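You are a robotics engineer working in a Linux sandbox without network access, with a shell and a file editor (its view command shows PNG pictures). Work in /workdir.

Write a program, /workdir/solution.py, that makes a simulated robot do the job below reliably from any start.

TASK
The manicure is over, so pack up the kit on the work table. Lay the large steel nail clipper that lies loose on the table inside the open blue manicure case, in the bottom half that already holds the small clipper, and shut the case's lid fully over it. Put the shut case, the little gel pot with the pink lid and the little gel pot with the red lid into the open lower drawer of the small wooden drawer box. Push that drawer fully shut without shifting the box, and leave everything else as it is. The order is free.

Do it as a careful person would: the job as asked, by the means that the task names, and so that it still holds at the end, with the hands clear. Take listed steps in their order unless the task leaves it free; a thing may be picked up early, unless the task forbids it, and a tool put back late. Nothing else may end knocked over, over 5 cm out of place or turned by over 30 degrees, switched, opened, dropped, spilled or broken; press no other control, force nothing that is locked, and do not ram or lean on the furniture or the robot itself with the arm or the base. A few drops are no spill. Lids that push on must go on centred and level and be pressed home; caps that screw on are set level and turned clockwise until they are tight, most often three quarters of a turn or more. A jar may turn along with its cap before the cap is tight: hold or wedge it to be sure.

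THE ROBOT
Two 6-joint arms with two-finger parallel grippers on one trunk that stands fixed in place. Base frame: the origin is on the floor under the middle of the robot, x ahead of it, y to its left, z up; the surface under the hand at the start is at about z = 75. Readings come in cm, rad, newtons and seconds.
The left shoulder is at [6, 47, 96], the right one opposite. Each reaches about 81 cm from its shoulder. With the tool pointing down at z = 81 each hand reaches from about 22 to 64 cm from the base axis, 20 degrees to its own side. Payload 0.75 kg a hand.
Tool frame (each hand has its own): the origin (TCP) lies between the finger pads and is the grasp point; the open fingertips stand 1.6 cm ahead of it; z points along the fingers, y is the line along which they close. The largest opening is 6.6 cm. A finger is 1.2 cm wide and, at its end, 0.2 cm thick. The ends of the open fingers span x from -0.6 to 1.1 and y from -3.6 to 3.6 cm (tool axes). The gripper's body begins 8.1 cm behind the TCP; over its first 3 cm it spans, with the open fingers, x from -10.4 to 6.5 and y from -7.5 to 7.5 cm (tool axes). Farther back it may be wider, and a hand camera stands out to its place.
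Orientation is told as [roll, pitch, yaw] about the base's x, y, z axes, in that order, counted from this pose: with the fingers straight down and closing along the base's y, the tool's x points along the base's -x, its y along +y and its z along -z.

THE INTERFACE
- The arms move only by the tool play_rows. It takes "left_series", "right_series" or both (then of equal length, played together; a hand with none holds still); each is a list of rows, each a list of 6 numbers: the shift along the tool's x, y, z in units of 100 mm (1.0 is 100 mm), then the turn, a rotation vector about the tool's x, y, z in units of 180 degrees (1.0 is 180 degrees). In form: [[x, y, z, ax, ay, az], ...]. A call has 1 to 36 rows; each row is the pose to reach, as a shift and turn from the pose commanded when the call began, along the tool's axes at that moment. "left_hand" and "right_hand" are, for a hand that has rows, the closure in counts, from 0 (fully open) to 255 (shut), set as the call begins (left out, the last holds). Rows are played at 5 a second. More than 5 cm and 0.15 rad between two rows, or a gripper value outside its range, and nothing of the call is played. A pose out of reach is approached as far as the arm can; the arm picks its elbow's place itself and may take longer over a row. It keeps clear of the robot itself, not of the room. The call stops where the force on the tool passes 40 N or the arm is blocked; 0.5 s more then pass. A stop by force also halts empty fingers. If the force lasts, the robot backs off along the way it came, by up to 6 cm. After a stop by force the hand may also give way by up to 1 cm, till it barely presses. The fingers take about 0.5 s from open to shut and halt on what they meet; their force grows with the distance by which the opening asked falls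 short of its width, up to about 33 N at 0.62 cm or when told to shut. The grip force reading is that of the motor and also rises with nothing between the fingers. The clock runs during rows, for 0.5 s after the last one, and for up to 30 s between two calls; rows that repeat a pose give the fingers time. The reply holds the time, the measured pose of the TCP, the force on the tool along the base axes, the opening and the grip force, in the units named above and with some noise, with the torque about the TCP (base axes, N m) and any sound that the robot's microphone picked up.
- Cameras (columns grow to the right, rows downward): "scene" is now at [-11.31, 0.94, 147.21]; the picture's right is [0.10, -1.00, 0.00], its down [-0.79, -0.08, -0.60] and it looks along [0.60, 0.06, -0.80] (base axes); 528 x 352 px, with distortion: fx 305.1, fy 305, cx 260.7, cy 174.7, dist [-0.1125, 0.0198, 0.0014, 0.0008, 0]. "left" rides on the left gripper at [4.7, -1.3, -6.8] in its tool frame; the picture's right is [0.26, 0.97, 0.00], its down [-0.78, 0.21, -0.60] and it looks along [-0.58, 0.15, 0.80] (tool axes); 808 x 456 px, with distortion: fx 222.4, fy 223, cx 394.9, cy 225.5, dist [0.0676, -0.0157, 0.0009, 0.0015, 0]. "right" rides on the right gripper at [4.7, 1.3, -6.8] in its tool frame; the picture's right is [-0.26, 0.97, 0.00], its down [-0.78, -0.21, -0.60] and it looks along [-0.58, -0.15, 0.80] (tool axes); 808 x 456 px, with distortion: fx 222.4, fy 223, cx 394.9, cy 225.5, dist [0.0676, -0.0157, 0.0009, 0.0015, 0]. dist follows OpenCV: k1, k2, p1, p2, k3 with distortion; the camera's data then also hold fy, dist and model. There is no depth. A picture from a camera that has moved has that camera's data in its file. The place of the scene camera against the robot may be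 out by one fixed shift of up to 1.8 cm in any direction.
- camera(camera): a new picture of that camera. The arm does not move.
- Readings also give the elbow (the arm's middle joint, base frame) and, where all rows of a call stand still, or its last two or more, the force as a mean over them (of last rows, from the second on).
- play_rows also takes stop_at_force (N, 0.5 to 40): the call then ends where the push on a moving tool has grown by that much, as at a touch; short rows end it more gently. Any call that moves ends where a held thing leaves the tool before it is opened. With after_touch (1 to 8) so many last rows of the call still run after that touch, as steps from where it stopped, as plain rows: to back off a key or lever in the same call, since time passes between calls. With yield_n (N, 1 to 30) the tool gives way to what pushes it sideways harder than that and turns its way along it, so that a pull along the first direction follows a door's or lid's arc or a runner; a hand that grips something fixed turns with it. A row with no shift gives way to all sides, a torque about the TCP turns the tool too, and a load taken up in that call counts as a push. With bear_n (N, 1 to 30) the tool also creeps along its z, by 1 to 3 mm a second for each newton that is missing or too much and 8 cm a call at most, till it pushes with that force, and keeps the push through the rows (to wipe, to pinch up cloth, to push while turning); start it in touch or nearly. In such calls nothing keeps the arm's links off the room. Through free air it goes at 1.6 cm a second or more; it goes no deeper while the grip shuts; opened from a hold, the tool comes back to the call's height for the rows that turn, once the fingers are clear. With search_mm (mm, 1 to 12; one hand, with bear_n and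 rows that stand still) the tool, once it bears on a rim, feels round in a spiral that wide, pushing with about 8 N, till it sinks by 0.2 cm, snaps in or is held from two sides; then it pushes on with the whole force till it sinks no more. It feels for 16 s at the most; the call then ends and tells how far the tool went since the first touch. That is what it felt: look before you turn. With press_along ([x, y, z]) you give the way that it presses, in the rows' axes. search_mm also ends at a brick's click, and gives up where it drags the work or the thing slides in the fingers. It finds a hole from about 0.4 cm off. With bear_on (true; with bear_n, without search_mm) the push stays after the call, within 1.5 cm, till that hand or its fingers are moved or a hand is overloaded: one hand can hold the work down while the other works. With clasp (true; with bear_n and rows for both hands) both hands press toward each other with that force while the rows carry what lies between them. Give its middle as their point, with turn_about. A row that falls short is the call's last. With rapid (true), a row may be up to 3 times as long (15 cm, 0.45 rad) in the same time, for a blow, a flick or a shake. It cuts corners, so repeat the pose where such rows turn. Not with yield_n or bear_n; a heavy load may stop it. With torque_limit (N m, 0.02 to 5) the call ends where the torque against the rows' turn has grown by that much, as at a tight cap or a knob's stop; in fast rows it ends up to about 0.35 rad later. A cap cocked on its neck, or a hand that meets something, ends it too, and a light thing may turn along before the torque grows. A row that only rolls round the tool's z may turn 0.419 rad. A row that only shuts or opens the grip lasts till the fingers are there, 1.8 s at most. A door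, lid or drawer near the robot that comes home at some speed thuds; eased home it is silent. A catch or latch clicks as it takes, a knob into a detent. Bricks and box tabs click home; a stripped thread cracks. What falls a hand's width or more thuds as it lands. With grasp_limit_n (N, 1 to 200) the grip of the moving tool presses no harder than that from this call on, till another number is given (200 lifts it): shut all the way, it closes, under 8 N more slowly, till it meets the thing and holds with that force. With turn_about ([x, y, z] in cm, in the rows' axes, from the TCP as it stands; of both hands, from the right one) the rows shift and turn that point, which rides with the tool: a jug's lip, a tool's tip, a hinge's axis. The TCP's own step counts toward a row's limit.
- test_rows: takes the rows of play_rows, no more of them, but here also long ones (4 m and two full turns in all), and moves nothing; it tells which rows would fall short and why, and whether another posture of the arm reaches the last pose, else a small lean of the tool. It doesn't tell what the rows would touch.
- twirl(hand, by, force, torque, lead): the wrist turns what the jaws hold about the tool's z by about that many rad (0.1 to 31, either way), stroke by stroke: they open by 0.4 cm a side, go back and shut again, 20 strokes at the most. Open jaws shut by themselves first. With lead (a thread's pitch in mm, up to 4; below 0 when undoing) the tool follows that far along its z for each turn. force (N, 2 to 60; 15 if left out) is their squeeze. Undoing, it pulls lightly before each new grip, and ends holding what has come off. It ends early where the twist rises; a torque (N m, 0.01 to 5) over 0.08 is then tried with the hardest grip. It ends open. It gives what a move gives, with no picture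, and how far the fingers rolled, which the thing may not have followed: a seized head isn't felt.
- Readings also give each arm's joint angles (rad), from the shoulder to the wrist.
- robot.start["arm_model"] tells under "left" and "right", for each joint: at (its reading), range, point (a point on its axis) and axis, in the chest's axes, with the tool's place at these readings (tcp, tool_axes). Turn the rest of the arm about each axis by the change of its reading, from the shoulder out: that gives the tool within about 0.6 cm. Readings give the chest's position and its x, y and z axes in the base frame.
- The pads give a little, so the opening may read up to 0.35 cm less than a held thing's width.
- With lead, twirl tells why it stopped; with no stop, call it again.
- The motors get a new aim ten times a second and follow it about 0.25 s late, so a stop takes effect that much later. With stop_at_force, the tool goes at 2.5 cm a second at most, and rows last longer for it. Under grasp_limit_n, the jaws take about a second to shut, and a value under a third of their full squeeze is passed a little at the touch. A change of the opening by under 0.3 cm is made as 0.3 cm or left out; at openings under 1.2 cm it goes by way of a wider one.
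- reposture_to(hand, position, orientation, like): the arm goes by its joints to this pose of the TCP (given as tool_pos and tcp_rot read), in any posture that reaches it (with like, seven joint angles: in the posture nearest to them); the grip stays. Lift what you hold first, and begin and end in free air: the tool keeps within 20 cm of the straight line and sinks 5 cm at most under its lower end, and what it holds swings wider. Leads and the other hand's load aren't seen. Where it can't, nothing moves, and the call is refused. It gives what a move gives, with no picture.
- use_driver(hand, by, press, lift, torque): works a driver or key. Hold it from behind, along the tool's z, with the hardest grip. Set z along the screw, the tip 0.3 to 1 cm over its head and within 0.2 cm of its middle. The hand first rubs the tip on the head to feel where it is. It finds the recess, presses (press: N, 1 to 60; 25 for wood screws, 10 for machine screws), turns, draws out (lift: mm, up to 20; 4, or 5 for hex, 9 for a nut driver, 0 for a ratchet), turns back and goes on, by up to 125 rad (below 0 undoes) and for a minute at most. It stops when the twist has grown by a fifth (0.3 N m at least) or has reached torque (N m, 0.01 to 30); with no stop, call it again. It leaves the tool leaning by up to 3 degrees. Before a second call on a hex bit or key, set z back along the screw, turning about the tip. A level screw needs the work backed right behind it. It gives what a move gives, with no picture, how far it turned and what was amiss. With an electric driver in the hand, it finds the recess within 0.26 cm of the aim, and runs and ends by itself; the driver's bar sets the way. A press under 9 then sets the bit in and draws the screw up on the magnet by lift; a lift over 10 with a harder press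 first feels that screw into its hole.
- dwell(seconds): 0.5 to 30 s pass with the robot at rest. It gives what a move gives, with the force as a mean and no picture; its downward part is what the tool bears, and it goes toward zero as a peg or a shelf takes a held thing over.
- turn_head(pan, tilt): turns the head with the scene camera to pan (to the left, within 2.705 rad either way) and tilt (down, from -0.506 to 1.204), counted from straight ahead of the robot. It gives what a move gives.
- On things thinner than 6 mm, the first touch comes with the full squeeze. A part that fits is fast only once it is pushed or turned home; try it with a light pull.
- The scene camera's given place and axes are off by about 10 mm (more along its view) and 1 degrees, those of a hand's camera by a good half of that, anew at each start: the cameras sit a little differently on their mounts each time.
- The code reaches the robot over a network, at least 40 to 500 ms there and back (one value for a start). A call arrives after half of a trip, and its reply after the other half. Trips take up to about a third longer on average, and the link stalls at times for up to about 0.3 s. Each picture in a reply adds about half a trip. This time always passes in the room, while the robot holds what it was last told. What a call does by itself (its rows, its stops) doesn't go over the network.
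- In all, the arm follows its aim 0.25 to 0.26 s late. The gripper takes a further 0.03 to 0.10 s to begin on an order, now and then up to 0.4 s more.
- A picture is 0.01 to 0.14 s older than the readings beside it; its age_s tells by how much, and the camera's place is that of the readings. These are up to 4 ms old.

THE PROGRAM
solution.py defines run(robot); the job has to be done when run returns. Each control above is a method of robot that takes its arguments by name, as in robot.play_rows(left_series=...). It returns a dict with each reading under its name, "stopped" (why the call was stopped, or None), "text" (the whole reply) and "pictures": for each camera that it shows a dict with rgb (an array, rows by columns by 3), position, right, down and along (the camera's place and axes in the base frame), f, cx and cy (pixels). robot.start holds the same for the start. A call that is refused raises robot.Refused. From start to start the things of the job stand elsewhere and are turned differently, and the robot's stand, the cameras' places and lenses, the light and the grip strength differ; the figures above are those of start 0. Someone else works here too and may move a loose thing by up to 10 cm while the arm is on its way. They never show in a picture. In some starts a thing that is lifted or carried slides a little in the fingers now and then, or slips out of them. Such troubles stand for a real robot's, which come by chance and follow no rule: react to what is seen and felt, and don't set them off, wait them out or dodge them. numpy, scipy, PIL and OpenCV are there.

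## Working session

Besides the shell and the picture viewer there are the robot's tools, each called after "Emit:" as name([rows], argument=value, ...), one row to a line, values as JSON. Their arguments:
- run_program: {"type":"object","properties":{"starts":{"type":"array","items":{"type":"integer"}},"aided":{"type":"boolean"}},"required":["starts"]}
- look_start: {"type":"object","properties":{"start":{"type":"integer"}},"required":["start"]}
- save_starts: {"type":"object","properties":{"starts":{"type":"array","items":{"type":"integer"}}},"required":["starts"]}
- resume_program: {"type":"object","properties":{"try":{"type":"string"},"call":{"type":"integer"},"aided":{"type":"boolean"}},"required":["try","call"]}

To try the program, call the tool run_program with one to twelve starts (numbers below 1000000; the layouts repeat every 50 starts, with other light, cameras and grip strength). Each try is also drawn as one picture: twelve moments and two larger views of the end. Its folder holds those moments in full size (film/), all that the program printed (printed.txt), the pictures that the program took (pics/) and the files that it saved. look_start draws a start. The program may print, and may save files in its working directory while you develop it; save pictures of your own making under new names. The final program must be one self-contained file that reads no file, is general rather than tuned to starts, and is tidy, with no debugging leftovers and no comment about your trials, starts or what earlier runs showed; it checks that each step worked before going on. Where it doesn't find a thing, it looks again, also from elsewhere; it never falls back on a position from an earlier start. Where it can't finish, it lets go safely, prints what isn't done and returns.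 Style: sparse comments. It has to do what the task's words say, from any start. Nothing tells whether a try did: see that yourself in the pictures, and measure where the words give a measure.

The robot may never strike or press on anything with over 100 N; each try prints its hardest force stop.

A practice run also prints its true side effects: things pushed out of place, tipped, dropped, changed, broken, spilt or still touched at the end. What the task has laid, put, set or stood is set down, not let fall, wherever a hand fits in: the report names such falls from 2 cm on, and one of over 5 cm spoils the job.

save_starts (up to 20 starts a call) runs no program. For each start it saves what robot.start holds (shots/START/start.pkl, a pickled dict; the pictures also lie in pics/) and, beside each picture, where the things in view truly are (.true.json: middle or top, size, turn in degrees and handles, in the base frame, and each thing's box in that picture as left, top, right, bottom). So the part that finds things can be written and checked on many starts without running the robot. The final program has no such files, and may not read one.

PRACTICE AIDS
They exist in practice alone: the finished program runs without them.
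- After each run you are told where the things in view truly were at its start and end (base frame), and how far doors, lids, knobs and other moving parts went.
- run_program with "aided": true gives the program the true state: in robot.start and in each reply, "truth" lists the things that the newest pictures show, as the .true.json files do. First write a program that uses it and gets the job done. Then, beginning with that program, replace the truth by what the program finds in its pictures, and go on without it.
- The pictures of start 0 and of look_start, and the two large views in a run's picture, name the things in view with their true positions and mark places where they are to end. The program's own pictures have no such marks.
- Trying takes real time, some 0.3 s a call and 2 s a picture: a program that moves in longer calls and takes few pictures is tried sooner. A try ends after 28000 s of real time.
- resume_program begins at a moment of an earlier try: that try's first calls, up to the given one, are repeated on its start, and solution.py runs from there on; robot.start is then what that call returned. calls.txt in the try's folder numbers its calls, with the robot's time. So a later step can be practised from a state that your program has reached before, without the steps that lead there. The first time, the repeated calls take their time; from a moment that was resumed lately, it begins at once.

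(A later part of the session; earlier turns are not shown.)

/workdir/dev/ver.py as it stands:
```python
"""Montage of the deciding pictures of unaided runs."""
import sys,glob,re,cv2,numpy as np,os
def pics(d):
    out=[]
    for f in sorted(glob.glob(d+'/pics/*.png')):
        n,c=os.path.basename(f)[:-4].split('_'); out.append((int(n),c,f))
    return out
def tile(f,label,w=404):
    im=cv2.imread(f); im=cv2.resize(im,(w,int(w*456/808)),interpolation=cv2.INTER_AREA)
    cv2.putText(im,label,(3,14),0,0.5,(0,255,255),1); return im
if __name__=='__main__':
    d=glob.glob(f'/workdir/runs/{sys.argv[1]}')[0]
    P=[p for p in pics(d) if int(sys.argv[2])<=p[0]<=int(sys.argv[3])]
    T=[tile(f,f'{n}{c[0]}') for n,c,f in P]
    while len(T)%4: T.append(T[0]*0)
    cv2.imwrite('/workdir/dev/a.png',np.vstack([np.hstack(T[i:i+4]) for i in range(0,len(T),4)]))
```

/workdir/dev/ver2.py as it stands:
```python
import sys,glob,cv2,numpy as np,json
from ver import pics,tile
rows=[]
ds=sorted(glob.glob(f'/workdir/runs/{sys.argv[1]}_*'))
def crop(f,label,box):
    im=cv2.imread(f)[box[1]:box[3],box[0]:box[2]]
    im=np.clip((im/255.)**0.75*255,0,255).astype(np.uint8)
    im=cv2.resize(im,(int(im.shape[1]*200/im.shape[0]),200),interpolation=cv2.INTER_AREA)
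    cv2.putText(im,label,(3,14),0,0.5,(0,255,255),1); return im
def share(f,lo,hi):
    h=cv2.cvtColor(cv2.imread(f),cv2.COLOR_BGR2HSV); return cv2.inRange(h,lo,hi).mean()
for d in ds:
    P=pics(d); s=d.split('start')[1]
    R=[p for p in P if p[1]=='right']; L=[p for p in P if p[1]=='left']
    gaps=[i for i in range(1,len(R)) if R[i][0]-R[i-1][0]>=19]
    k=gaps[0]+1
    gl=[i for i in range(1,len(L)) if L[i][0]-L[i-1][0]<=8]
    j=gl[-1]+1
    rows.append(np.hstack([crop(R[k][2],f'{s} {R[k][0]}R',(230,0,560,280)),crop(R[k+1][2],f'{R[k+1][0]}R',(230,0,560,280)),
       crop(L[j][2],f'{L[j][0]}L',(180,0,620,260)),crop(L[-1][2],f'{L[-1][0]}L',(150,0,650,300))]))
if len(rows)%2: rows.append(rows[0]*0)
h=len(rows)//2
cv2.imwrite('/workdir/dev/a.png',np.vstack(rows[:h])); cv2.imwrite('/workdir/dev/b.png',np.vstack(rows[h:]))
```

```bash
cd /workdir/dev; cat src/20_arm.py src/57_pot.py src/60_room.py
```

```text
@lru_cache(64)
def hand_points(opening, sign):
    """Points on and between the fingers and on the rail, cameras and wrist, from the fingertips along the tool's axes."""
    fingers = [[x, side * (opening / 2 + 0.2 + 0.36 * back), 1.6 - back] for back in np.arange(0, 9.7, 1.2)
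               for x in (max(-0.34 * back, -2), min(0.96 + 0.2 * back, 2)) for side in (1, -1)]
    between = grid([0.5], np.linspace(-opening / 2, opening / 2, 13), [1.6])
    rail = grid([-2, 2], np.linspace(-7.5, 7.5, 7), [-8.1, -11])
    box = grid([-10.6, -9, -7.5, -6, -4], [-2.1, 2.1], [-8.1, -10.5, -13])
    camera = grid([3.5, 5, 6.5], sign * 1.3 + np.array([-2, 2]), [-6.2, -8.5, -11])
    wrist = grid([-3, 3], [-3.5, 3.5], [-15, -19])
    return np.vstack([fingers, between, rail, box, camera, wrist]) - TIP


@dataclass(eq=False)
class Load:
    """What a hand holds: the hand's pose in the thing's frame, the thing's shape and where it came from."""
    grip: tuple
    blocks: np.ndarray
    width: float
    origin: tuple

    def points(self):
        corners = grid(*(np.linspace(a, b, 2 + int((b - a) / 2)) for a, b in self.blocks[0].T))
        return (corners - self.grip[0]) @ self.grip[1]


class Arm:
    """One arm, with its joints' dead band fed forward and its pose error taken out.

    A pose is the true place of the fingertips and the tool's axes.
    """

    def __init__(self, robot, side):
        self.robot, self.side = robot, side
        self.sign = 1 if side == "right" else -1
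        self.shoulder = np.array([6.0, -47.0 * self.sign, 96.0])
        self.reply = robot.start
        self.command = self.read_tcp()
        self.band = np.array([[-4, -3, -10, -2, -5, -5], [4, 36, 11, 2, 8, 4]]) / 1000
        self.error = np.array([0.0, 0.0, -0.2])
        self.error_spread = np.array([0.05, 0.05, 0.5])
        self.mount, self.load = nominal_mount(self.sign), None

    def forward(self, q):
        base = rot_z(self.sign * q[0])
        fore = base @ rot_y(q[1] + q[2] - np.pi / 2)
        wrist = self.shoulder + base @ rot_y(q[1] + ELBOW_BEND) @ UP * UPPER_ARM + fore[:, 0] * FOREARM
        R = fore @ rot_x(self.sign * q[3]) @ rot_y(q[4]) @ rot_x(self.sign * q[5]) @ FLANGE
        return wrist + R[:, 2] * HAND, R

    def inverse(self, p, R):
        w = p - R[:, 2] * HAND - self.shoulder
        d = min(max(np.linalg.norm(w), 5), UPPER_ARM + FOREARM - 0.05)
        lift = np.arccos((UPPER_ARM ** 2 + d * d - FOREARM ** 2) / (2 * UPPER_ARM * d))
        elbow = np.pi + ELBOW_BEND - np.arccos((UPPER_ARM ** 2 + FOREARM ** 2 - d * d) / (2 * UPPER_ARM * FOREARM))
        turn, pitch = np.arctan2(w[1], w[0]), np.arctan2(np.hypot(w[0], w[1]), w[2]) - lift - ELBOW_BEND
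        M = (rot_z(turn) @ rot_y(pitch + elbow - np.pi / 2)).T @ R @ FLANGE.T
        return np.array([self.sign * turn, pitch, elbow, self.sign * np.arctan2(M[1, 0], -M[2, 0]),
                         np.arccos(min(max(M[0, 0], -1), 1)), self.sign * np.arctan2(M[0, 1], M[0, 2])])

    def strain(self, pose):
        """Zero for an easy pose, about three at the limits of reach and joints."""
        tip, R = pose
        p = tip - R @ TIP
        q, reach = self.inverse(p, R), np.linalg.norm(p - R[:, 2] * HAND - self.shoulder)
        return (excess(reach, 56, 1.4) + excess(q[2], 2.85, 0.08) + excess(abs(q[3]), 0.9, 0.3) + excess(0.65, q[4], 0.1)
                + excess(q[4], 1.95, 0.08) + excess(abs(q[5]), 2.7, 0.1))

    def bearing(self, p):
        return np.arctan2(p[1] - self.shoulder[1], p[0] - self.shoulder[0])

    def read_tcp(self):
        angles = self.reply[self.side + "_tcp_rot"]
        return np.array(self.reply[self.side + "_tool_pos"]), Rotation.from_euler("xyz", angles).as_matrix() @ DOWN

    def lean(self, p):
        return rot_vec(rot_z(self.bearing(p)) @ at(self.error, 0.0))

    def pose(self):
        p, R = self.read_tcp()
        R = self.lean(p) @ R
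        return p + self.error[2] * UP + R @ TIP, R

    def joints_for(self, pose):
        tip, R = pose
        return self.inverse(tip - R @ TIP - self.error[2] * UP, self.lean(tip).T @ R)

    def opening(self):
        return self.reply[self.side + "_opening"]

    def holds(self):
        return self.load is not None and self.opening() > 0.5 * self.load.width

    def play(self, tcps, opening=None):
        """Play commanded poses of the TCP. Gives what the replies said."""
        options, said = {}, ""
        if opening is not None:
            options[self.side + "_hand"] = int(round(255 * np.clip(1 - opening / MAX_OPENING, 0, 1)))
        for first in range(0, len(tcps), 36):
            p0, R0 = self.command
            part = tcps[first:first + 36]
            rows = [[*map(float, R0.T @ (p - p0) / 10), *map(float, vec_of(R0.T @ R) / np.pi)] for p, R in part]
            try:
                self.reply = self.robot.play_rows(**{self.side + "_series": rows}, **options)
            except self.robot.Refused as refusal:
                raise Trouble(f"a move was refused: {refusal}") from refusal
            said += self.reply["text"]
            self.command = part[-1]
            if self.reply["stopped"] or "commanded pose is now the measured" in self.reply["text"]:
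                self.command = self.read_tcp()
            if self.reply["stopped"]:
                raise Stopped(f"the {self.side} arm was stopped: {self.reply['stopped']}")
            if self.load is not None and not self.holds():
                raise Trouble(f"the {self.side} hand lost its load")
        return said

    def line(self, start, goal, step):
        """Joint angles along a straight line of the TCP."""
        (p0, R0), (p1, R1) = self.forward(start), self.forward(goal)
        n = int(np.ceil(max(np.linalg.norm(p1 - p0) / step, np.abs(goal - start)[3:].max() / 0.12, 1)))
        swing = np.cross(R0[:, 2], R1[:, 2])
        swing = unit(swing) * np.arctan2(np.linalg.norm(swing), R0[:, 2] @ R1[:, 2])
        path = []
        for t in np.arange(1, n + 1) / n:
            path.append(self.inverse(p0 + t * (p1 - p0), rot_vec(t * swing) @ R0))
            path[-1][5] = start[5] + t * (goal[5] - start[5])
        return path

    def follow(self, poses, step=3.0, opening=None, free=True):
        """Move through poses and ease in at the last. Free moves also refresh the dead band."""
        path = [self.inverse(*self.read_tcp())]
        for pose in poses:
            path += self.line(path[-1], self.joints_for(pose), step)
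        if np.abs(path[-1] - path[-2]).max() > 0.03:
            path[-1:] = [path[-2] + share * (path[-1] - path[-2]) for share in (0.6, 0.9, 1.0)]
        low, high = self.band
        lag = np.clip(wrap(path[0] - self.inverse(*self.command)), low, high)
        run, tcps, (p0, R0) = np.zeros(6), [], self.command
        for before, q in zip(path, path[1:]):
            d = q - before
            run = np.where(run * d > 0, run + d, np.where(np.abs(d) > 1e-4, d, run))
            lag = lag + np.clip(np.abs(run) / 0.0015, 0, 1) * (np.where(run > 0, low, high) - lag)
            p, R = self.forward(q - lag)
            w = vec_of(R0.T @ R)
            n = int(np.ceil(max(np.linalg.norm(p - p0) / 4.9, np.linalg.norm(w) / 0.147, 1e-9)))
            tcps += [(p0 + (p - p0) * k / n, R0 @ rot_vec(w * k / n)) for k in range(1, n + 1)]
            p0, R0 = p, R
        said = self.play(tcps, opening)
        seen = wrap(self.inverse(*self.read_tcp()) - self.inverse(*self.command))
        if free and np.abs(seen).max() < 0.09:
            gain = np.clip(np.abs(run) / 0.004, 0, 0.75)
            self.band = self.band + gain * np.array([run > 0, run < 0]) * (seen - self.band)
        return said

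    def move(self, pose, **options):
        return self.follow([pose], **options)

    def nudge(self, shift):
        """Carry the command a little further in the way that the joints already run."""
        self.play([(self.command[0] + shift, self.command[1])])

    def miss(self, pose):
        """How far the fingertips are off the pose: lengthwise, in the way they close, and in height."""
        off = self.pose()[0] - pose[0]
        across = unit(at(pose[1][:, 1], 0.0))
        return np.abs([off @ np.cross(across, UP), off @ across, off[2]])

    def settle(self, pose, within=(0.25, 0.2, 0.5), step=1.5):
        for _ in range(6):
            if (self.miss(pose) < within).all():
                return
            self.move(pose, step=step)
            if self.pose()[0][2] > pose[0][2] + 1.3:
                break
        if self.miss(pose).max() > 1.3:
            raise Trouble(f"the {self.side} hand does not get to its place")

    def touch_down(self, pose, beyond=1.3):
        """Lower the hand till it no longer follows. Gives how far above the pose it came to rest."""
        self.move(raised(pose, 1.0), step=0.8, free=False)
        for dz in np.arange(0.6, -beyond, -0.35):
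            before = self.pose()[0][2]
            self.move(raised(pose, dz), step=0.4, free=False)
            height = self.pose()[0][2]
            if height - pose[0][2] - dz > 0.3 and before - height < 0.16:
                break
        return self.pose()[0][2] - pose[0][2]

    def hover(self, pose):
        """Come off a surface that the fingertips touched at this pose, and back to a hair above it."""
        for dz in (1.7, 0.8, 0.35, 0.15, 0.05, -0.05, -0.15, -0.25):
            self.move(raised(pose, dz), step=0.5, free=False)
            if dz < 0.5 and self.pose()[0][2] < pose[0][2] + 0.1:
                return

    def grip(self, opening):
        self.play([self.command] * 4, opening)
        return self.opening()

    def reposture(self, pose):
        """Go by the joints, which also makes the commanded pose known exactly."""
        tip, R = pose
        p, angles = tip - R @ TIP, Rotation.from_matrix(R @ DOWN).as_euler("xyz")
        self.reply = self.robot.reposture_to(hand=self.side, position=p.tolist(), orientation=angles.tolist(),
                                             like=np.insert(self.inverse(p, R), 2, 0).tolist())
        self.command = self.read_tcp() if self.reply["stopped"] else (p, R)

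    def picture(self):
        return self.robot.camera(camera=self.side)["pictures"][self.side]

    def view(self, picture):
        """The picture with its camera put where it truly is, as far as that is known."""
        view = View(picture)
        place, axes = nominal_mount(self.sign)
        R = view.R @ axes.T
        p = view.t - R @ place
        view.tcp, view.tool = p + self.error[2] * UP, self.lean(p) @ R
        view.t, view.R = view.tcp + view.tool @ self.mount[0], view.tool @ self.mount[1]
        view.spread, view.opening = self.error_spread, self.opening()
        if self.load is not None:
            tip, axes = self.load.grip
            view.load = TIP - tip @ axes, axes.T, self.load.blocks + np.array([[-0.3], [0.3]])
        return view

    def look(self):
        return self.view(self.picture())

    def learn(self, view, fix):
        """Take over the lean and height that a fitted model gave for this view."""
        self.error = self.error + at(rot_z(-self.bearing(view.tcp)) @ at(fix, 0.0), fix[2])
        self.error_spread = np.array([0.012, 0.012, 0.2])

    def doubt(self):
        self.error_spread = np.maximum(self.error_spread, [0.025, 0.025, 0.4])
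POT_RADIUS, POT_HEIGHT, LID_DEPTH = 1.9, 2.4, 1.05
POT_BLOCKS = np.array([[[-x, -y, 0], [x, y, POT_HEIGHT]] for x, y in ((1.5, 1.5), (1.9, 0.8), (0.8, 1.9))])
POT_BLOCK = np.array([[[-1.8, -1.8, -POT_HEIGHT / 2], [1.8, 1.8, POT_HEIGHT / 2]]])
WHEEL_BLOCK = np.array([[[-POT_HEIGHT / 2, -POT_RADIUS, 0], [POT_HEIGHT / 2, POT_RADIUS, 2 * POT_RADIUS]]])


@dataclass(eq=False)
class Pot:
    """Its lid is tipped from straight up toward the direction yaw."""
    xy: np.ndarray
    floor: float = TABLE
    score: float = 0.0
    tipped: float = 0.0
    yaw: float = 0.0

    def axes(self):
        return rot_z(self.yaw) @ rot_y(self.tipped)

    def centre(self):
        return at(self.xy, self.floor + POT_HEIGHT / 2 * abs(np.cos(self.tipped)) + POT_RADIUS * np.sin(self.tipped))

    def on_rim(self):
        return 1 < self.tipped < 2

    def solid(self):
        return Solid(at(self.xy, self.floor), self.yaw, WHEEL_BLOCK if self.on_rim() else POT_BLOCKS)

    def jaw(self):
        """How wide a hand opens for it."""
        return 6.0 if self.floor == TABLE else 4.9

    def grips(self, tilts):
        """Yaws and tilts of a hand that closes across it."""
        return grid(self.yaw + np.arange(0, 12, 6 if self.on_rim() else 1) * np.pi / 6, tilts)

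    def held(self, yaw, tilt):
        """The pose of a hand whose pads lie on the lid's rim, or as high on a pot that is upside down."""
        R = pointing(yaw, tilt)
        return self.centre() + 0.75 * (heading(self.yaw) if self.on_rim() else UP) + 1.15 * R[:, 2], R

    def drawn(self, top, eye):
        """Its lid as 1 and its body as 2, as they would show in a top view."""
        image, axes = np.zeros(top.valid.shape, np.uint8), self.axes()
        circle = POT_RADIUS * np.array([heading(a) for a in np.arange(24) * np.pi / 12]) @ axes.T
        lid, joint, foot = (self.centre() + (POT_HEIGHT / 2 - depth) * axes[:, 2] for depth in (0, LID_DEPTH, POT_HEIGHT))
        parts = [(2, foot, 0.96), (1, lid, 1.0)]
        for label, end, size in parts if (eye - joint) @ axes[:, 2] > 0 else parts[::-1]:
            rays = np.vstack([joint + size * circle, end + size * circle]) - eye
            flat = eye[:2] + rays[:, :2] * (top.points[0, 0, 2] - eye[2]) / rays[:, 2:]
            cv2.fillConvexPoly(image, cv2.convexHull(np.round(16 * (flat - top.low) / top.cell).astype(np.int32)), label, shift=4)
        return image


class PotView(TopView):
    """A top view at the height of a pot, with its pink or red parts, its black or white ones and its edges."""

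    def __init__(self, view, low, high, floor):
        self.pixels = view.scale(at((low + high) / 2, floor))
        super().__init__(view, low, high, floor + POT_HEIGHT - 0.4, float(np.clip(0.6 / self.pixels, 0.08, 0.2)))
        (r, g, b), wood = np.moveaxis(self.rgb, -1, 0), view.table_colour()
        self.rosy = (hue_image(view, self.rgb) < -0.27) & (r > 1.2 * g) & (r > b) & (r > 0.33 * wood[0]) & self.valid
        self.plain = ((warmth(self.rgb) < 0.45 * warmth(wood)) | (r < 0.35 * wood[0])) & self.valid & ~self.rosy
        steps = cv2.morphologyEx(np.log(self.rgb + 12), cv2.MORPH_GRADIENT, self.kernel(0.45)).max(-1)
        self.edges = np.clip((steps - 0.06) / 0.2, 0, 1) * self.valid

    def outline(self, mask):
        return cv2.morphologyEx(mask.astype(np.uint8), cv2.MORPH_GRADIENT, np.ones((3, 3))) > 0

    def plain_discs(self):
        """Marks the middles of sharp, plain discs, as the foot of a pot shows."""
        disc = np.pad(self.kernel(1.9 * POT_RADIUS), 2)
        filled, rimmed = (cv2.filter2D(image.astype(np.float32), -1, shape / shape.sum())
                          for image, shape in ((self.plain, disc), (self.edges, self.outline(disc))))
        return (filled > 0.7) & (rimmed > 0.6)


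def fit_pot(view, xy, floor):
    """The pot near xy that best explains the picture: upright, upside down or on its rim."""
    top = PotView(view, xy - 7, xy + 7, floor)
    border = int(3 / top.cell)
    images = [np.pad((2 * mask - 1) * top.valid, border).astype(np.float32) for mask in (top.rosy, top.plain, top.edges)]

    def parts(pot):
        drawn = pot.drawn(top, view.t)
        return drawn == 1, drawn == 2, top.outline(drawn > 0)

    def matched(pot, reach):
        cells = int(reach / top.cell)
        inner = tuple(slice(border - cells, size + border + cells) for size in top.valid.shape)
        gain = sum(weight * cv2.matchTemplate(image[inner], part.astype(np.float32), cv2.TM_CCORR)
                   for weight, image, part in zip((3, 1, 1.5), images, parts(pot)))
        return -gain.max(), replace(pot, xy=pot.xy + (np.array(cv2.minMaxLoc(gain)[3]) - cells) * top.cell)

    lies = [(0.0, 0.0), (np.pi, 0.0)] + [(np.pi / 2, yaw) for yaw in np.arange(24) * np.pi / 12]
    pot = least(matched(matched(Pot(xy, floor, 0.0, *lie), 3.0)[1], 0.6) for lie in lies)[1]
    if pot.on_rim():
        pot = least(matched(replace(pot, yaw=pot.yaw + turn * DEG), 0.6) for turn in (-8, -4, 0, 4, 8))[1]
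    (lid, body, outline), spare = parts(pot), 2.0 / top.cell ** 2
    shares = [(image[part].sum() + spare) / (part.sum() + spare) for image, part in ((top.rosy, lid), (top.plain, body))]
    free = 1 - top.plain[top.around(lid | body, 0.3, 0.5)].mean()
    return replace(pot, score=np.prod(shares) * top.edges[outline].mean() * min(1.0, free / 0.7) ** 2)


def find_pots(view, low, high, floor=TABLE):
    """Gel pots with a pink or red lid, the likeliest first. Upright ones are told by the round lid alone."""
    top = PotView(view, low - 4, high + 4, floor)
    specks, lids = (cv2.morphologyEx(top.rosy.astype(np.uint8), cv2.MORPH_OPEN, top.kernel(size)) for size in (0.25, 0.6))
    seeds = top.blobs(specks, 0.4, 36.0) + top.blobs(top.plain_discs(), 0.0, 5.0)
    fits = [fit_pot(view, top.points[blob][:, :2].mean(0), floor) for blob in seeds]
    pots = sorted((pot for pot in fits if pot.tipped and pot.score > 0.35), key=lambda p: -p.score)
    for blob in top.blobs(lids, 4.0, 36.0):
        points = top.points[blob][:, :2]
        along = points @ np.linalg.eigh(np.cov(points.T))[1][:, 1]
        middle = (along.min() + along.max()) / 2
        whole = top.valid[top.around(blob, 0.0, 0.3)].mean()
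        for lid in (points[along < middle], points[along >= middle]) if np.ptp(along) > 3.3 * POT_RADIUS else (points,):
            radii = 2 * np.sqrt(np.linalg.eigvalsh(np.cov(lid.T)))
            fault = ((radii - [POT_RADIUS, POT_RADIUS + 0.2]) ** 2).sum() / (0.3 + 0.8 / top.pixels) ** 2
            fault += ((1 - whole) / 0.15) ** 2
            pots.append(Pot(lid.mean(0), floor, np.exp(-fault / 4)))
    pots = [pot for i, pot in enumerate(pots) if all(np.linalg.norm(pot.xy - other.xy) > 2.5 for other in pots[:i])]
    return sorted(pots, key=lambda p: -p.score * (0.5 if p.tipped else 1.0))
TABLE_LOW, TABLE_HIGH = np.array([19.0, -60.0]), np.array([72.0, 58.0])
CRUISE = TABLE + 9.5
# The crowded parts of the table, counted from the foot of the box's front; the hands keep out of them.
CROWDED = np.array([[[11, -110, 0], [40, -HALF_BOX, 24]], [[1.5, -110, 0], [11, -47, 5]], [[2.5, -110, 0], [40, -63, 42]],
                    [[-24, -110, 0], [2.5, -71, 6]], [[-5, HALF_BOX + 3, 0], [30, 60, 6.5]]])


def table_edge(view):
    """How near to the robot the table's top begins."""
    top = TopView(view, [10, -25], [60, 15], TABLE, 0.5)
    wood = (warmth(top.rgb) > 0.6 * warmth(view.table_colour())) & (top.rgb[..., 0] > 0.4 * view.table_colour()[0]) & top.valid
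    return float(np.median(top.points[0, wood.argmax(1), 0]))


class Room:
    """What is known of the things on the table, and the ways that a hand can take among them."""

    def __init__(self):
        self.drawer, self.case, self.clipper = None, None, None
        self.pots, self.stowed_pots = [], []
        self.edge = 0.0

    def floor(self, xy):
        return FLOOR if self.drawer is not None and self.drawer.holds(xy) else TABLE

    def place_drawer(self, drawer):
        """Take a better estimate of the drawer; what lies in it goes along."""
        for thing in (self.case, *self.stowed_pots):
            if thing is not None and self.drawer.holds(thing.xy):
                thing.xy = drawer.world(self.drawer.local(at(thing.xy, 0.0)))[:2]
        self.drawer = drawer

    def fixtures(self):
        crowded = [Solid(at(self.drawer.xy, TABLE), 0.0, CROWDED)] if self.drawer is not None else []
        return [Solid(np.zeros(3), 0.0, STAND), *crowded]

    def is_open_ground(self, xy):
        return self.gap(at(xy, TABLE + 1)[None], self.fixtures()) > -1.0

    def solids(self, without=()):
        solids = self.fixtures()
        for thing in (self.drawer, self.case, self.clipper, *self.pots, *self.stowed_pots):
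            if thing is not None and not any(thing is other for other in without):
                solids.append(thing.solid())
        return solids

    def gap(self, points, solids):
        return min(solid.gap(points) for solid in solids)

    def fault(self, arm, pose, opening, solids, margin=1.8):
        """Zero where a hand can come down to this pose with ease, about four where it cannot."""
        fault = max(arm.strain(pose), arm.strain(raised(pose, 6)))
        if fault > 8:
            return steep(fault) + 10
        points = hand_points(opening, arm.sign) @ pose[1].T + pose[0]
        return steep(fault) + steep(excess(margin, self.gap(points, solids), margin / 3))

    def route(self, arm, goal, height):
        """Up to a height, across and down, turning the way that the wrist's range allows."""
        (a, R0), (b, R1) = arm.pose(), goal
        a, b = at(a, max(a[2], height)), at(b, max(b[2], height))
        turn = wrap(np.arctan2(-R1[0, 1], R1[1, 1]) - np.arctan2(-R0[0, 1], R0[1, 1]))
        options = []
        for angle in (turn, turn - np.copysign(2 * np.pi, turn)):
            rest = vec_of(rot_z(-angle) @ R1 @ R0.T)
            shares = np.linspace(0, 1, 2 + int(max(abs(angle) / 0.35, np.linalg.norm(b - a) / 3)))
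            poses = [(a + t * (b - a), rot_z(t * angle) @ rot_vec(t * rest) @ R0) for t in shares]
            options.append((np.abs(np.diff([arm.joints_for(pose)[5] for pose in poses])).sum(), poses))
        return least(options)[1]

    def travel(self, arm, goal, height=CRUISE, opening=None, without=()):
        points = hand_points(max(arm.opening(), opening or 0), arm.sign)
        if arm.load is not None:
            points = np.vstack([points, arm.load.points()])
        solids = self.solids(without)
        for level in np.arange(height, TABLE + 30):
            poses = self.route(arm, goal, level)
            if self.gap(np.vstack([points @ R.T + tip for tip, R in poses]), solids) > 1.3:
                break
        if poses[0][0][2] > arm.pose()[0][2] + 1:
            arm.move(poses[0], step=1.5 if arm.load else 2.5)
        arm.doubt()
        arm.follow(poses[1:] + [goal] * bool(poses[-1][0][2] > goal[0][2]), step=2.0 if arm.load else 3.2, opening=opening)

    def overlook(self, arm, xy, yaw=None, distance=11.0):
        """The fault and pose of a hand that looks at a place, if possible along the line that yaw gives."""
        yaw = arm.bearing(xy) if yaw is None else yaw
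        options, solids = [], self.solids()
        target = at(xy, self.floor(xy) + 0.4) + grid([-2, 0, 2], [-2, 0, 2], [0])
        screens = [self.case.solid()] if self.case is not None and not self.case.is_shut() and not self.case.covers(xy) else []
        for turn in np.arange(8) * np.pi / 4:
            for tilt in np.array([-30, -15, 0, 15, 30, 42]) * DEG:
                R = pointing(yaw + turn, tilt)
                pose = at(xy, self.floor(xy)) + R[:, 2] * distance / R[2, 2], R
                liking = 0.8 * abs(np.sin(turn)) + abs(tilt) + 0.1 * abs(wrap(yaw + turn - arm.bearing(xy)))
                hidden = sum(screen.hides(target, pose[0] + R @ (arm.mount[0] - TIP)).mean() for screen in screens)
                options.append((self.fault(arm, pose, MAX_OPENING, solids, 3.0) + liking + 4 * hidden, pose))
        return least(options)
```

```bash
cd /workdir/dev; cat src/90_job.py; sed -n 1,40p src/80_kit.py; cat harness.py; cat lib.py; ls ../runs | tail -20; python3 ver2.py 037
```

```text
class Job:
    def __init__(self, robot):
        self.robot = robot
        self.left, self.right = self.arms = Arm(robot, "left"), Arm(robot, "right")
        self.room = Room()
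        self.search = Search(robot, self.room, self.arms)
        self.kit = Kit(self.room, self.search, self.left, self.right)
        self.stowage = Stowage(self.room, self.search, self.left, self.right)
        self.closer = Closer(self.room, self.left)

    def prepare(self):
        self.robot.turn_head(pan=-0.1, tilt=0.92)
        for arm in self.arms:
            arm.reposture(PARKED[arm.side])
            pictures = []
            for shift in ([0, 0, 0], [-2, 10 * arm.sign, -4], [-4, 18 * arm.sign, -8]):
                if pictures:
                    arm.move((PARKED[arm.side][0] + shift, pointing(0.0, -0.25)))
                pictures.append(arm.picture())
                arm.mount, quality = find_mount(pictures, arm.sign)
                if quality > 0.85:
                    break
        scene = self.search.scene()
        self.room.edge = table_edge(scene)
        self.room.case = next(iter(self.search.case_hints(scene, TABLE_LOW, TABLE_HIGH)), None)
        self.search.drawer(self.left)
        self.room.pots = self.search.loose_pots(scene, TABLE_LOW, TABLE_HIGH)
        self.search.park(self.left)
        return True

    def let_go(self):
        """Put back whatever is still held and lift the hands clear."""
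        for arm in self.arms:
            with suppress(Trouble):
                if arm.holds():
                    self.room.travel(arm, raised(arm.load.origin, 2.5))
                    arm.touch_down(arm.load.origin)
            with suppress(Trouble):
                if arm.holds() or arm.pose()[0][2] < CRUISE - 1:
                    release(arm, max(arm.opening(), 0.0) + 1.2)
            arm.load = None

    def pursue(self, advance, tries):
        """Repeat a step, each time from a fresh look, till it tells that its aim is reached."""
        for _ in range(tries):
            try:
                if advance():
                    return
            except Lost:
                raise
            except Trouble as trouble:
                print(f"Trying again: {trouble}.")
                self.let_go()
        raise Lost("too many attempts have failed")


def run(robot):
    job = Job(robot)
    steps = [("finding the drawer", job.prepare), ("packing and shutting the case", job.kit.advance),
             ("putting the case into the drawer", job.stowage.advance_case),
             ("putting the pots into the drawer", job.stowage.advance_pots), ("shutting the drawer", job.closer.advance)]
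    for index, (_, advance) in enumerate(steps):
        try:
            job.pursue(advance, 14)
        except Exception as trouble:
            print(f"Not done: {', '.join(name for name, _ in steps[index:])} ({trouble}).")
            break
    job.let_go()
    for arm in job.arms:
        with suppress(Trouble):
            job.search.park(arm)
FLIPS = (0.0, np.pi)
SHUT_BLOCK = np.array([[[-5.25, -3.3, -1.0], [5.25, 3.3, 1.1]]])
CASE_GRIPS = [(np.array([x, 0.05, -0.7]), pointing(flip, tilt * DEG))
              for x in (-1.9, 1.9) for flip in FLIPS for tilt in (-20, -10, 0, 10, 20, 30)]


def tilt_of(R):
    return np.arccos(min(-R[2, 2], 1.0))


def lid_pusher(angle, R, offset=1.3):
    """The pose, in the case's frame, of shut fingers on the outside of the lid."""
    return HINGE + rot_x(-angle) @ np.array([0.0, -4.8, offset]), R


def on_lid(lean, R):
    """The pose, in the case's frame, of fingers astride the lid, which stands that far from upright."""
    return HINGE + rot_x(lean) @ np.array([0.0, 0.5, 3.4]), rot_x(lean) @ R


class Kit:
    """The right hand's work: the clipper into the case, the lid shut, the case to the left hand."""

    def __init__(self, room, search, left, right):
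        self.room, self.search, self.left, self.arm = room, search, left, right
        self.set_down, self.laid, self.latched = False, False, False
        self.regrips, self.presses = 0, 0

    def plan_clipper(self, case, clipper):
        """Fault, the hand's axes in the clipper's frame, and those for laying it in the case's."""
        room, arm, options = self.room, self.arm, []
        others = room.solids(without=(room.case, room.clipper))
        around = others if case.covers(clipper.xy) else others + [case.solid()]
        for tilt in np.array([0, 10, -10, 20, -20]) * DEG:
            pick = least((room.fault(arm, self.on_clipper(clipper, R), 3.0, around) + 12 * abs(lean), R)
                         for lean in (0, 0.14, -0.14) for R in (pointing(flip, tilt, lean) for flip in FLIPS))
            lay = least((room.fault(arm, self.in_lane(case, R), 2.2, others), R)
                        for R in (pointing(flip, tilt) for flip in FLIPS))
            options.append((pick[0] + lay[0] + 1.5 * abs(tilt), pick[1], lay[1]))
        return least(options)


import pickle as _pickle, time as _time, traceback as _tb
np.set_printoptions(suppress=True, linewidth=200, precision=2)
_out = None
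def out(*a):
    global _out
    _out = _out or open('out.txt', 'w')
    print(*a, file=_out, flush=True)
def truth(x): return {k['name']: k for k in x['truth']}
def _f(x):
    if isinstance(x, Case): return f'Case({x.xy} yaw {x.yaw/DEG:.1f} lid {x.lid/DEG:.0f} fl {x.floor:.1f} s {x.score:.2f})'
    if isinstance(x, Drawer): return f'Drawer({x.xy} yaw {x.yaw/DEG:.1f} out {x.out:.2f} s {x.score:.2f})'
    if isinstance(x, Clipper): return f'Clipper({x.xy} yaw {x.yaw/DEG:.0f} s {x.score:.2f})'
    if isinstance(x, Pot): return f'Pot({x.xy} tip {x.tipped/DEG:.0f} yaw {x.yaw/DEG:.0f} s {x.score:.2f})'
    if isinstance(x, Arm): return x.side[0].upper() + str(x.error * [57.3, 57.3, 1])
    if isinstance(x, (tuple, list)): return '(' + ', '.join(_f(y) for y in x[:4]) + ')'
    if isinstance(x, np.ndarray) and x.shape == (3, 3): return 'R' + str(np.round(Rotation.from_matrix(x @ DOWN).as_euler('xyz') / DEG, 1))
    if isinstance(x, (float, np.floating)): return f'{x:.2f}'
    if isinstance(x, (np.ndarray, str, bool, int, type(None))): return str(x)
    return '.'
def _trace(owner, name, before=False):
    f = getattr(owner, name) if owner else globals()[name]
    def g(*a, **k):
        if before: out('>>', name, *map(_f, a))
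        try: r = f(*a, **k)
        except Trouble as e: out('!!', name, repr(e)); raise
        if not before: out('  =', name, *[_f(x) for x in a if isinstance(x, Arm)], _f(r))
        return r
    setattr(owner, name, g) if owner else globals().__setitem__(name, g)
for _o, _n in [(Search, 'sight_case'), (Search, 'sight_clipper'), (Search, 'sight_pot'), (Search, 'pots_inside'), (None, 'clipper_in_case'), (None, 'fit_shut_case'), (None, 'fit_drawer'), (None, 'fit_front'), (Closer, 'push'), (None, 'table_edge'), (None, 'find_mount'), (Arm, 'touch_down'), (Stowage, 'refresh_grip'), (Stowage, 'plan_righting')]: _trace(_o, _n)
for _o, _n in [(Kit, 'drag'), (Kit, 'lay_clipper'), (Kit, 'shut_lid'), (Kit, 'press_lid'), (Stowage, 'hand_over'), (Stowage, 'take_case'), (Stowage, 'set_case'), (Stowage, 'advance_pots'), (Stowage, 'lower'), (Stowage, 'right_pot'), (Job, 'let_go')]: _trace(_o, _n, True)
_WATCH = ('manicure case', 'blue manicure case lid', 'large nail clipper', 'pink gel pot', 'red gel pot', 'drawer box lower drawer', 'drawer box')
class _Rec:
    def __init__(s, r): s.r = r; s.start = r.start; s.Refused = r.Refused; s.log = [r.start]; s.n = 0; s.T = {}; s.state = r.start; s.up(r.start)
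    def up(s, x):
        if 'truth' not in x: return
        for n, t in truth(x).items():
            g = lambda t: [t.get(k) for k in ('centre', 'yaw', 'tilt', 'now') if k in t]
            if n in _WATCH and g(t) != g(s.T.get(n, {})): out('      T', n[-14:], *g(t))
            s.T[n] = t
    def __getattr__(s, name):
        def call(**k):
            x = getattr(s.r, name)(**k); s.n += 1
            y = {a: b for a, b in x.items() if a != 'text'}; y['call'] = (s.n, name); y['state'] = {a: b for a, b in s.state.items() if a not in ('pictures', 'truth', 'text', 'arm_model')}
            if 'clock' in x: s.state = x
            s.log.append(y)
            if name == 'camera': out(s.n, 'camera', k['camera'])
            elif name != 'test_rows':
                h = 'left' if 'left_series' in k or k.get('hand') == 'left' else 'right'
                extra = [l for l in x['text'].split('\n') if not l.startswith(('left_', 'right_', 'chest', 'head pan', 'clock', 'left joints', 'right joints', 'stops so far'))]
                out(s.n, name[:4], h[0], len(k.get(h + '_series', [])), x['clock'], x[h + '_tool_pos'], np.round(np.degrees(x[h + '_tcp_rot'])).astype(int), 'F', np.round(x[h + '_wrist_force']).astype(int), 'op', x[h + '_opening'], *extra)
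            s.up(x)
            return x
        return call
_look = Arm.look
def _look2(s):
    v = _look(s); d = {k: x for k, x in v.__dict__.items() if k not in ('rgb', 'smooth')}; s.robot.log[-1]['view'] = d; return v
Arm.look = _look2
_run = run
def run(robot):
    r = _Rec(robot)
    try: _run(r)
    except Exception: out(_tb.format_exc()); print(_tb.format_exc()[-600:])
    finally: _pickle.dump(r.log, open('log.pkl', 'wb'))
import glob,pickle,sys,os
_src='\n\n'.join(open(f).read() for f in sorted(glob.glob('/workdir/dev/src/*.py')))
open('/workdir/dev/_all.py','w').write(_src)
sys.path.insert(0,'/workdir/dev')
from _all import *
from mont import mont
np.set_printoptions(suppress=True,linewidth=200,precision=2)
def load(run): return pickle.load(open(f'/workdir/runs/{run}/log.pkl','rb'))
def truth(x): return {k['name']:k for k in x['truth']}
class Fake:
    def __init__(s,st): s.start=st
def shot(s): return pickle.load(open(f'/workdir/shots/{s}/start.pkl','rb'))
def draw(im,view,P,col=(0,255,0),r=1):
    for u in view.project(np.asarray(P)):
        if np.abs(u).max()<3000: cv2.circle(im,(int(round(u[0]*16)),int(round(u[1]*16))),r*12,col,-1,cv2.LINE_AA,4)
def bgr(view): return view.rgb[:,:,::-1].copy()

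def getview(L,n):
    x=[x for x in L[1:] if x['call'][0]==n][0]; v=View(next(iter(x['pictures'].values()))); v.__dict__.update(x.get('view',{})); return v
033_start5030
033_start5032
034_start5017
035_start5028
036_start5028
037_start70033
037_start70034
037_start70036
037_start70037
037_start70038
037_start70039
037_start70041
037_start70042
037_start70043
037_start70045
037_start70047
037_start70048
038_start70047
039_start70047
040_start70047Traceback (most recent call last):
  File "/workdir/dev/ver2.py", line 16, in <module>
    k=gaps[0]+1
      ~~~~^^^
IndexError: list index out of range
```

```bash
cd /workdir/dev; cat ver2.py; ls ../runs/037_start70047 ../runs/037_start70047/pics | head -30; sed -n 145,175p ../runs/037_start70047/calls.txt | cut -c1-200; cat ../runs/037_start70047/printed.txt
```

```text
import sys,glob,cv2,numpy as np,json
from ver import pics,tile
rows=[]
ds=sorted(glob.glob(f'/workdir/runs/{sys.argv[1]}_*'))
def crop(f,label,box):
    im=cv2.imread(f)[box[1]:box[3],box[0]:box[2]]
    im=np.clip((im/255.)**0.75*255,0,255).astype(np.uint8)
    im=cv2.resize(im,(int(im.shape[1]*200/im.shape[0]),200),interpolation=cv2.INTER_AREA)
    cv2.putText(im,label,(3,14),0,0.5,(0,255,255),1); return im
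def share(f,lo,hi):
    h=cv2.cvtColor(cv2.imread(f),cv2.COLOR_BGR2HSV); return cv2.inRange(h,lo,hi).mean()
for d in ds:
    P=pics(d); s=d.split('start')[1]
    R=[p for p in P if p[1]=='right']; L=[p for p in P if p[1]=='left']
    gaps=[i for i in range(1,len(R)) if R[i][0]-R[i-1][0]>=19]
    k=gaps[0]+1
    gl=[i for i in range(1,len(L)) if L[i][0]-L[i-1][0]<=8]
    j=gl[-1]+1
    rows.append(np.hstack([crop(R[k][2],f'{s} {R[k][0]}R',(230,0,560,280)),crop(R[k+1][2],f'{R[k+1][0]}R',(230,0,560,280)),
       crop(L[j][2],f'{L[j][0]}L',(180,0,620,260)),crop(L[-1][2],f'{L[-1][0]}L',(150,0,650,300))]))
if len(rows)%2: rows.append(rows[0]*0)
h=len(rows)//2
cv2.imwrite('/workdir/dev/a.png',np.vstack(rows[:h])); cv2.imwrite('/workdir/dev/b.png',np.vstack(rows[h:]))
../runs/037_start70047:
calls.txt
film
film.png
pics
printed.txt
solution.py

../runs/037_start70047/pics:
000_left.json
000_left.png
000_right.json
000_right.png
000_scene.json
000_scene.png
003_left.json
003_left.png
005_right.json
005_right.png
006_scene.json
006_scene.png
007_scene.json
007_scene.png
009_left.json
009_left.png
013_right.json
013_right.png
016_scene.json
016_scene.png
018_right.json
145 243.3 s play_rows
146 243.4 s camera
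147 248.5 s play_rows
148 248.6 s camera
149 254.8 s play_rows
150 254.9 s camera
151 256.5 s play_rows
152 258.1 s play_rows
153 259.8 s play_rows
154 262.0 s play_rows
155 265.8 s play_rows
156 265.9 s camera
157 267.7 s play_rows
158 269.9 s play_rows
159 271.1 s play_rows
160 272.7 s play_rows
161 273.9 s play_rows
162 275.9 s play_rows
163 283.8 s play_rows
164 284.6 s play_rows
165 284.7 s camera
166 288.0 s play_rows
167 288.1 s camera
168 291.7 s play_rows
169 291.8 s camera
170 297.6 s play_rows
171 297.7 s camera
172 302.4 s play_rows
173 302.5 s camera
174 307.0 s play_rows
175 307.1 s camera
Not done: putting the pots into the drawer, shutting the drawer (too many attempts have failed).
```

```bash
cd /workdir/dev; cat src/30_view.py; grep -n "def release" -A22 src/*.py
```

```text
class View:
    """A picture with its camera."""

    def __init__(self, picture):
        self.rgb = np.asarray(picture["rgb"])
        self.t = np.array(picture["position"], float)
        u, _, v = np.linalg.svd(np.column_stack([picture["right"], picture["down"], picture["along"]]))
        self.R = u @ v
        self.f = np.array([picture["f"], picture.get("fy", picture["f"])])
        self.c = np.array([picture["cx"], picture["cy"]])
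        self.dist = np.array(picture.get("dist", np.zeros(5)))
        self.tcp, self.tool, self.opening, self.load = self.t, None, None, None
        self.spread = np.array([0.015, 0.015, 0.8])
        self.smooth = cv2.GaussianBlur(self.rgb.astype(np.float32), (0, 0), 0.7)

    def shifted(self, turn, shift):
        view, Q = copy.copy(self), rot_vec(turn)
        view.R, view.t, view.tcp = Q @ self.R, self.tcp + Q @ (self.t - self.tcp) + shift, self.tcp + shift
        view.tool = None if self.tool is None else Q @ self.tool
        return view

    def fixed(self, fix):
        return self.shifted(at(fix, 0.0), fix[2] * UP)

    def lens(self, x, y):
        k1, k2, p1, p2 = self.dist[:4]
        r = np.minimum(x * x + y * y, 4.2)
        return 1 + k1 * r + k2 * r * r, 2 * p1 * x * y + p2 * (r + 2 * x * x), p1 * (r + 2 * y * y) + 2 * p2 * x * y

    def project(self, points):
        X = (points - self.t) @ self.R
        z = np.maximum(X[..., 2], 0.05)
        x, y = X[..., 0] / z, X[..., 1] / z
        k, dx, dy = self.lens(x, y)
        return np.stack([x * k + dx, y * k + dy], -1) * self.f + self.c

    def scale(self, points):
        """Pixels to a centimetre at these points."""
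        return self.f[0] / np.maximum((points - self.t) @ self.R[:, 2], 1.0)

    def tip_pose(self):
        return self.tcp + self.tool @ TIP, self.tool

    def shows(self, points, margin=0.0):
        """Whether points lie in the picture and not behind the hand's own fingers or their load."""
        uv = self.project(points)
        inside = (uv > 2).all(-1) & (uv < np.array(self.rgb.shape[1::-1]) - 3).all(-1) & ((points - self.t) @ self.R[:, 2] > 1)
        if self.tool is None:
            return inside
        eye, X = (self.t - self.tcp) @ self.tool, (points - self.tcp) @ self.tool
        for z in np.arange(1.6, -4.5, -0.4):
            back = 1.6 - z
            cut = eye + (X - eye) * ((z - eye[2]) / np.maximum(X[..., 2] - eye[2], 1e-3))[..., None]
            across = np.abs(cut[..., 1]) - self.opening / 2
            inside &= ~((X[..., 2] > z) & (across > -0.08 - margin) & (across < 0.3 + 0.5 * back + margin)
                        & (cut[..., 0] > -0.1 - 0.36 * back - margin) & (cut[..., 0] < 1.05 + 0.2 * back + margin))
        if self.load is not None:
            place, axes, blocks = self.load
            inside &= ~behind_blocks((X - place) @ axes, (eye - place) @ axes, blocks)
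        return inside

    def normals(self, points, tangents):
        uv = self.project(points)
        along = unit(self.project(points + 0.05 * tangents) - uv)
        return uv, np.column_stack([along[:, 1], -along[:, 0]])

    def table_colour(self):
        pixels = self.smooth[::4, ::4].reshape(-1, 3)
        r, g, b = pixels.T
        wood = (r > 1.2 * g) & (g > 1.15 * b) & (r > 45)
        return np.median(pixels[wood], axis=0) if wood.sum() > 200 else np.array([140.0, 80.0, 45.0])


def sample(image, uv):
    return map_coordinates(image, [uv[..., 1], uv[..., 0]], order=1, mode="nearest")


def peak(offsets, response):
    i = np.clip(response.argmax(1), 1, len(offsets) - 2)
    a, b, c = (response[np.arange(len(i)), i + k] for k in (-1, 0, 1))
    return offsets[i] + np.clip((a - c) / np.minimum(2 * (a - 2 * b + c), -1e-9), -1, 1) * (offsets[1] - offsets[0]), b


def profile(image, uv, normals, offsets):
    return sample(image, uv[:, None] + offsets[..., None] * normals[:, None])


def find_steps(image, uv, normals, reach, rising=True):
    """Offset and size of the steepest step of the image along each normal."""
    offsets = np.arange(-reach, reach + 0.01, 0.5)
    rise = profile(image, uv, normals, offsets + 1) - profile(image, uv, normals, offsets - 1)
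    return peak(offsets, rise if rising else np.abs(rise))


def find_ridges(image, uv, normals, widths, reach):
    """Offset and height of the best bright line of the given width along each normal."""
    offsets = np.linspace(-reach, reach, 33)
    taps = ((-1, -0.5), (-0.3, 1 / 3), (0, 1 / 3), (0.3, 1 / 3), (1, -0.5))
    return peak(offsets, sum(k * profile(image, uv, normals, offsets + o * widths[:, None]) for o, k in taps))


def align(pixels, x, start, spread, uv, normals, offset, weight, noise):
    """Fit x so that pixels(x) lie on the edges found. Also gives how many points agree."""
    found, weight, count = uv + offset[:, None] * normals, np.clip(weight, 0, 1), len(uv)

    def misfit(x):
        return np.r_[((pixels(x) - found) * normals).sum(1) * weight / noise, (x - start) / spread]

    def loss(z):
        rho = np.array([z, np.ones_like(z), np.zeros_like(z)])
        rho[:, :count] = np.log1p(z[:count]), 1 / (1 + z[:count]), -1 / (1 + z[:count]) ** 2
        return rho

    result = least_squares(misfit, x, x_scale=2 * spread, max_nfev=12, loss=loss)
    return result.x, (weight * (np.abs(result.fun[:count]) < 1.8)).sum()


def polyline(corners, spacing, trim=0.0):
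    points, tangents = [], []
    for a, b in zip(corners, corners[1:]):
        length = np.linalg.norm(b - a)
        for s in np.linspace(trim, length - trim, max(2, int(length / spacing))):
            points.append(a + unit(b - a) * s)
            tangents.append(unit(b - a))
    return np.array(points), np.array(tangents)


def nominal_mount(sign):
    along, right = unit(np.array([-0.5772, -0.1535 * sign, 0.802])), np.array([-0.2565 * sign, 0.9665, 0.0])
    right = unit(right - along * (along @ right))
    return np.array([4.73, 1.26 * sign, -6.76]), np.column_stack([right, np.cross(along, right), along])


def find_mount(pictures, sign):
    """Where the hand camera sits in the tool frame, from the outline of the open fingers."""
    view = View(pictures[0])
    view.t, view.R = nominal_mount(sign)
    view.tcp = view.t
    red = np.max([np.asarray(p["rgb"])[..., 0] for p in pictures], axis=0).astype(np.float32)
    image = np.minimum(cv2.GaussianBlur(red, (0, 0), 0.8), 0.8 * view.table_colour()[0])
    image /= image.max()
    outlines = [polyline(FINGER_OUTLINE, 0.2, 0.12), polyline((FINGER_OUTLINE * [1, -1, 1])[::-1], 0.2, 0.12)]
    points, tangents = (np.vstack(part) for part in zip(*outlines))
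    tangents = -tangents
    shifts = np.mgrid[-1.5:1.51:0.125, -1.2:1.21:0.12, -1.8:1.81:0.2].reshape(3, -1).T
    normals, uv = view.normals(points, tangents)[1], view.project(points - shifts[:, None])
    contrast = np.clip(sample(image, uv + 3 * normals) - sample(image, uv - 3 * normals), -0.35, 0.35).mean(1)
    x = np.r_[shifts[contrast.argmax()], 0, 0, 0]
    for reach in (5, 3, 3):
        uv, normals = view.shifted(x[3:], x[:3]).normals(points, tangents)
        offset, size = find_steps(image, uv, normals, reach)
        found, weight = uv + offset[:, None] * normals, np.clip(size / 0.15, 0, 1)

        def misfit(x):
            gap = ((view.shifted(x[3:], x[:3]).project(points) - found) * normals).sum(1)
            return np.r_[gap * weight / 0.5, x[:3] / 0.5, x[3:] / 0.008]

        x = least_squares(misfit, x, loss="soft_l1").x
    best = view.shifted(x[3:], x[:3])
    return (best.t, best.R), np.mean((np.abs(offset) < 1) & (weight > 0.5))
src/80_kit.py:195:def release(arm, opening):
src/80_kit.py-196-    """Let go of the load and draw the hand straight up."""
src/80_kit.py-197-    pose, arm.load = arm.pose(), None
src/80_kit.py-198-    arm.grip(min(opening, MAX_OPENING))
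src/80_kit.py-199-    arm.move(raised(pose, 1.5), step=0.7, free=False)
src/80_kit.py-200-    arm.move(raised(pose, 8.0), step=1.6)
```

```bash
cd /workdir/dev; cat ver.py; ls ../runs/037_start70047/pics | grep png | tr '\n' ' '; echo; cat ../runs/037_start70047/pics/186_left.json; ls ../runs/038_start70047; grep -n "camera" ../runs/037_start70047/calls.txt | awk '{printf "%s ", $1}' 
```

```text
"""Montage of the deciding pictures of unaided runs."""
import sys,glob,re,cv2,numpy as np,os
def pics(d):
    out=[]
    for f in sorted(glob.glob(d+'/pics/*.png')):
        n,c=os.path.basename(f)[:-4].split('_'); out.append((int(n),c,f))
    return out
def tile(f,label,w=404):
    im=cv2.imread(f); im=cv2.resize(im,(w,int(w*456/808)),interpolation=cv2.INTER_AREA)
    cv2.putText(im,label,(3,14),0,0.5,(0,255,255),1); return im
if __name__=='__main__':
    d=glob.glob(f'/workdir/runs/{sys.argv[1]}')[0]
    P=[p for p in pics(d) if int(sys.argv[2])<=p[0]<=int(sys.argv[3])]
    T=[tile(f,f'{n}{c[0]}') for n,c,f in P]
    while len(T)%4: T.append(T[0]*0)
    cv2.imwrite('/workdir/dev/a.png',np.vstack([np.hstack(T[i:i+4]) for i in range(0,len(T),4)]))
000_left.png 000_right.png 000_scene.png 003_left.png 005_right.png 006_scene.png 007_scene.png 009_left.png 013_right.png 016_scene.png 018_right.png 021_right.png 036_right.png 039_right.png 042_right.png 045_right.png 067_right.png 082_right.png 093_right.png 096_right.png 098_right.png 103_right.png 109_right.png 124_left.png 126_left.png 129_left.png 131_left.png 137_left.png 148_left.png 150_left.png 153_left.png 155_left.png 162_left.png 175_left.png 177_left.png 179_left.png 186_left.png 196_left.png 199_left.png 201_left.png 203_scene.png 205_left.png 207_left.png 209_left.png 212_left.png 214_left.png 216_scene.png 218_left.png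 220_left.png 222_left.png 225_left.png 243_left.png 245_left.png 247_left.png 249_left.png 252_left.png 271_left.png 273_left.png 275_left.png 277_left.png 280_left.png 297_left.png 299_left.png 301_left.png 303_left.png 305_left.png 324_left.png 326_left.png 328_left.png 330_left.png 333_left.png 350_left.png 352_left.png 355_left.png 357_left.png 359_left.png 377_left.png 379_left.png 381_left.png 383_left.png 385_left.png 402_left.png 404_left.png 406_left.png 408_left.png 410_left.png 429_left.png 431_left.png 433_left.png 435_left.png 438_left.png 454_left.png 456_left.png 458_left.png 460_left.png 463_left.png 481_left.png 483_left.png 485_left.png 488_left.png 490_left.png 
{"position": [43.21, 14.57, 91.32], "right": [0.254, -0.9671, 0.0081], "down": [-0.6673, -0.1691, 0.7254], "along": [-0.7002, -0.1897, -0.6883], "f": 222.4, "cx": 394.9, "cy": 225.5, "fy": 223.0, "dist": [0.0676, -0.0157, 0.0009, 0.0015, 0], "model": "radial", "age_s": 0.035}calls.txt
film
film.png
log.pkl
out.txt
pics
printed.txt
solution.py
3:3 5:5 6:6 7:7 9:9 12:12 14:14 16:16 18:18 30:30 32:32 34:34 36:36 54:54 67:67 76:76 78:78 80:80 84:84 89:89 102:102 104:104 106:106 108:108 113:113 123:123 125:125 127:127 129:129 135:135 146:146 148:148 150:150 156:156 165:165 167:167 169:169 171:171 173:173 175:175 177:177 179:179 181:181 183:183 185:185 187:187 189:189 191:191 208:208 210:210 212:212 214:214 216:216 234:234 236:236 238:238 240:240 242:242 258:258 260:260 262:262 264:264 266:266 284:284 286:286 288:288 290:290 292:292 309:309 311:311 313:313 315:315 317:317 334:334 336:336 338:338 340:340 342:342 358:358 360:360 362:362 364:364 366:366 384:384 386:386 388:388 390:390 392:392 408:408 410:410 412:412 414:414 416:416 434:434 436:436 438:438 440:440 442:442 
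```

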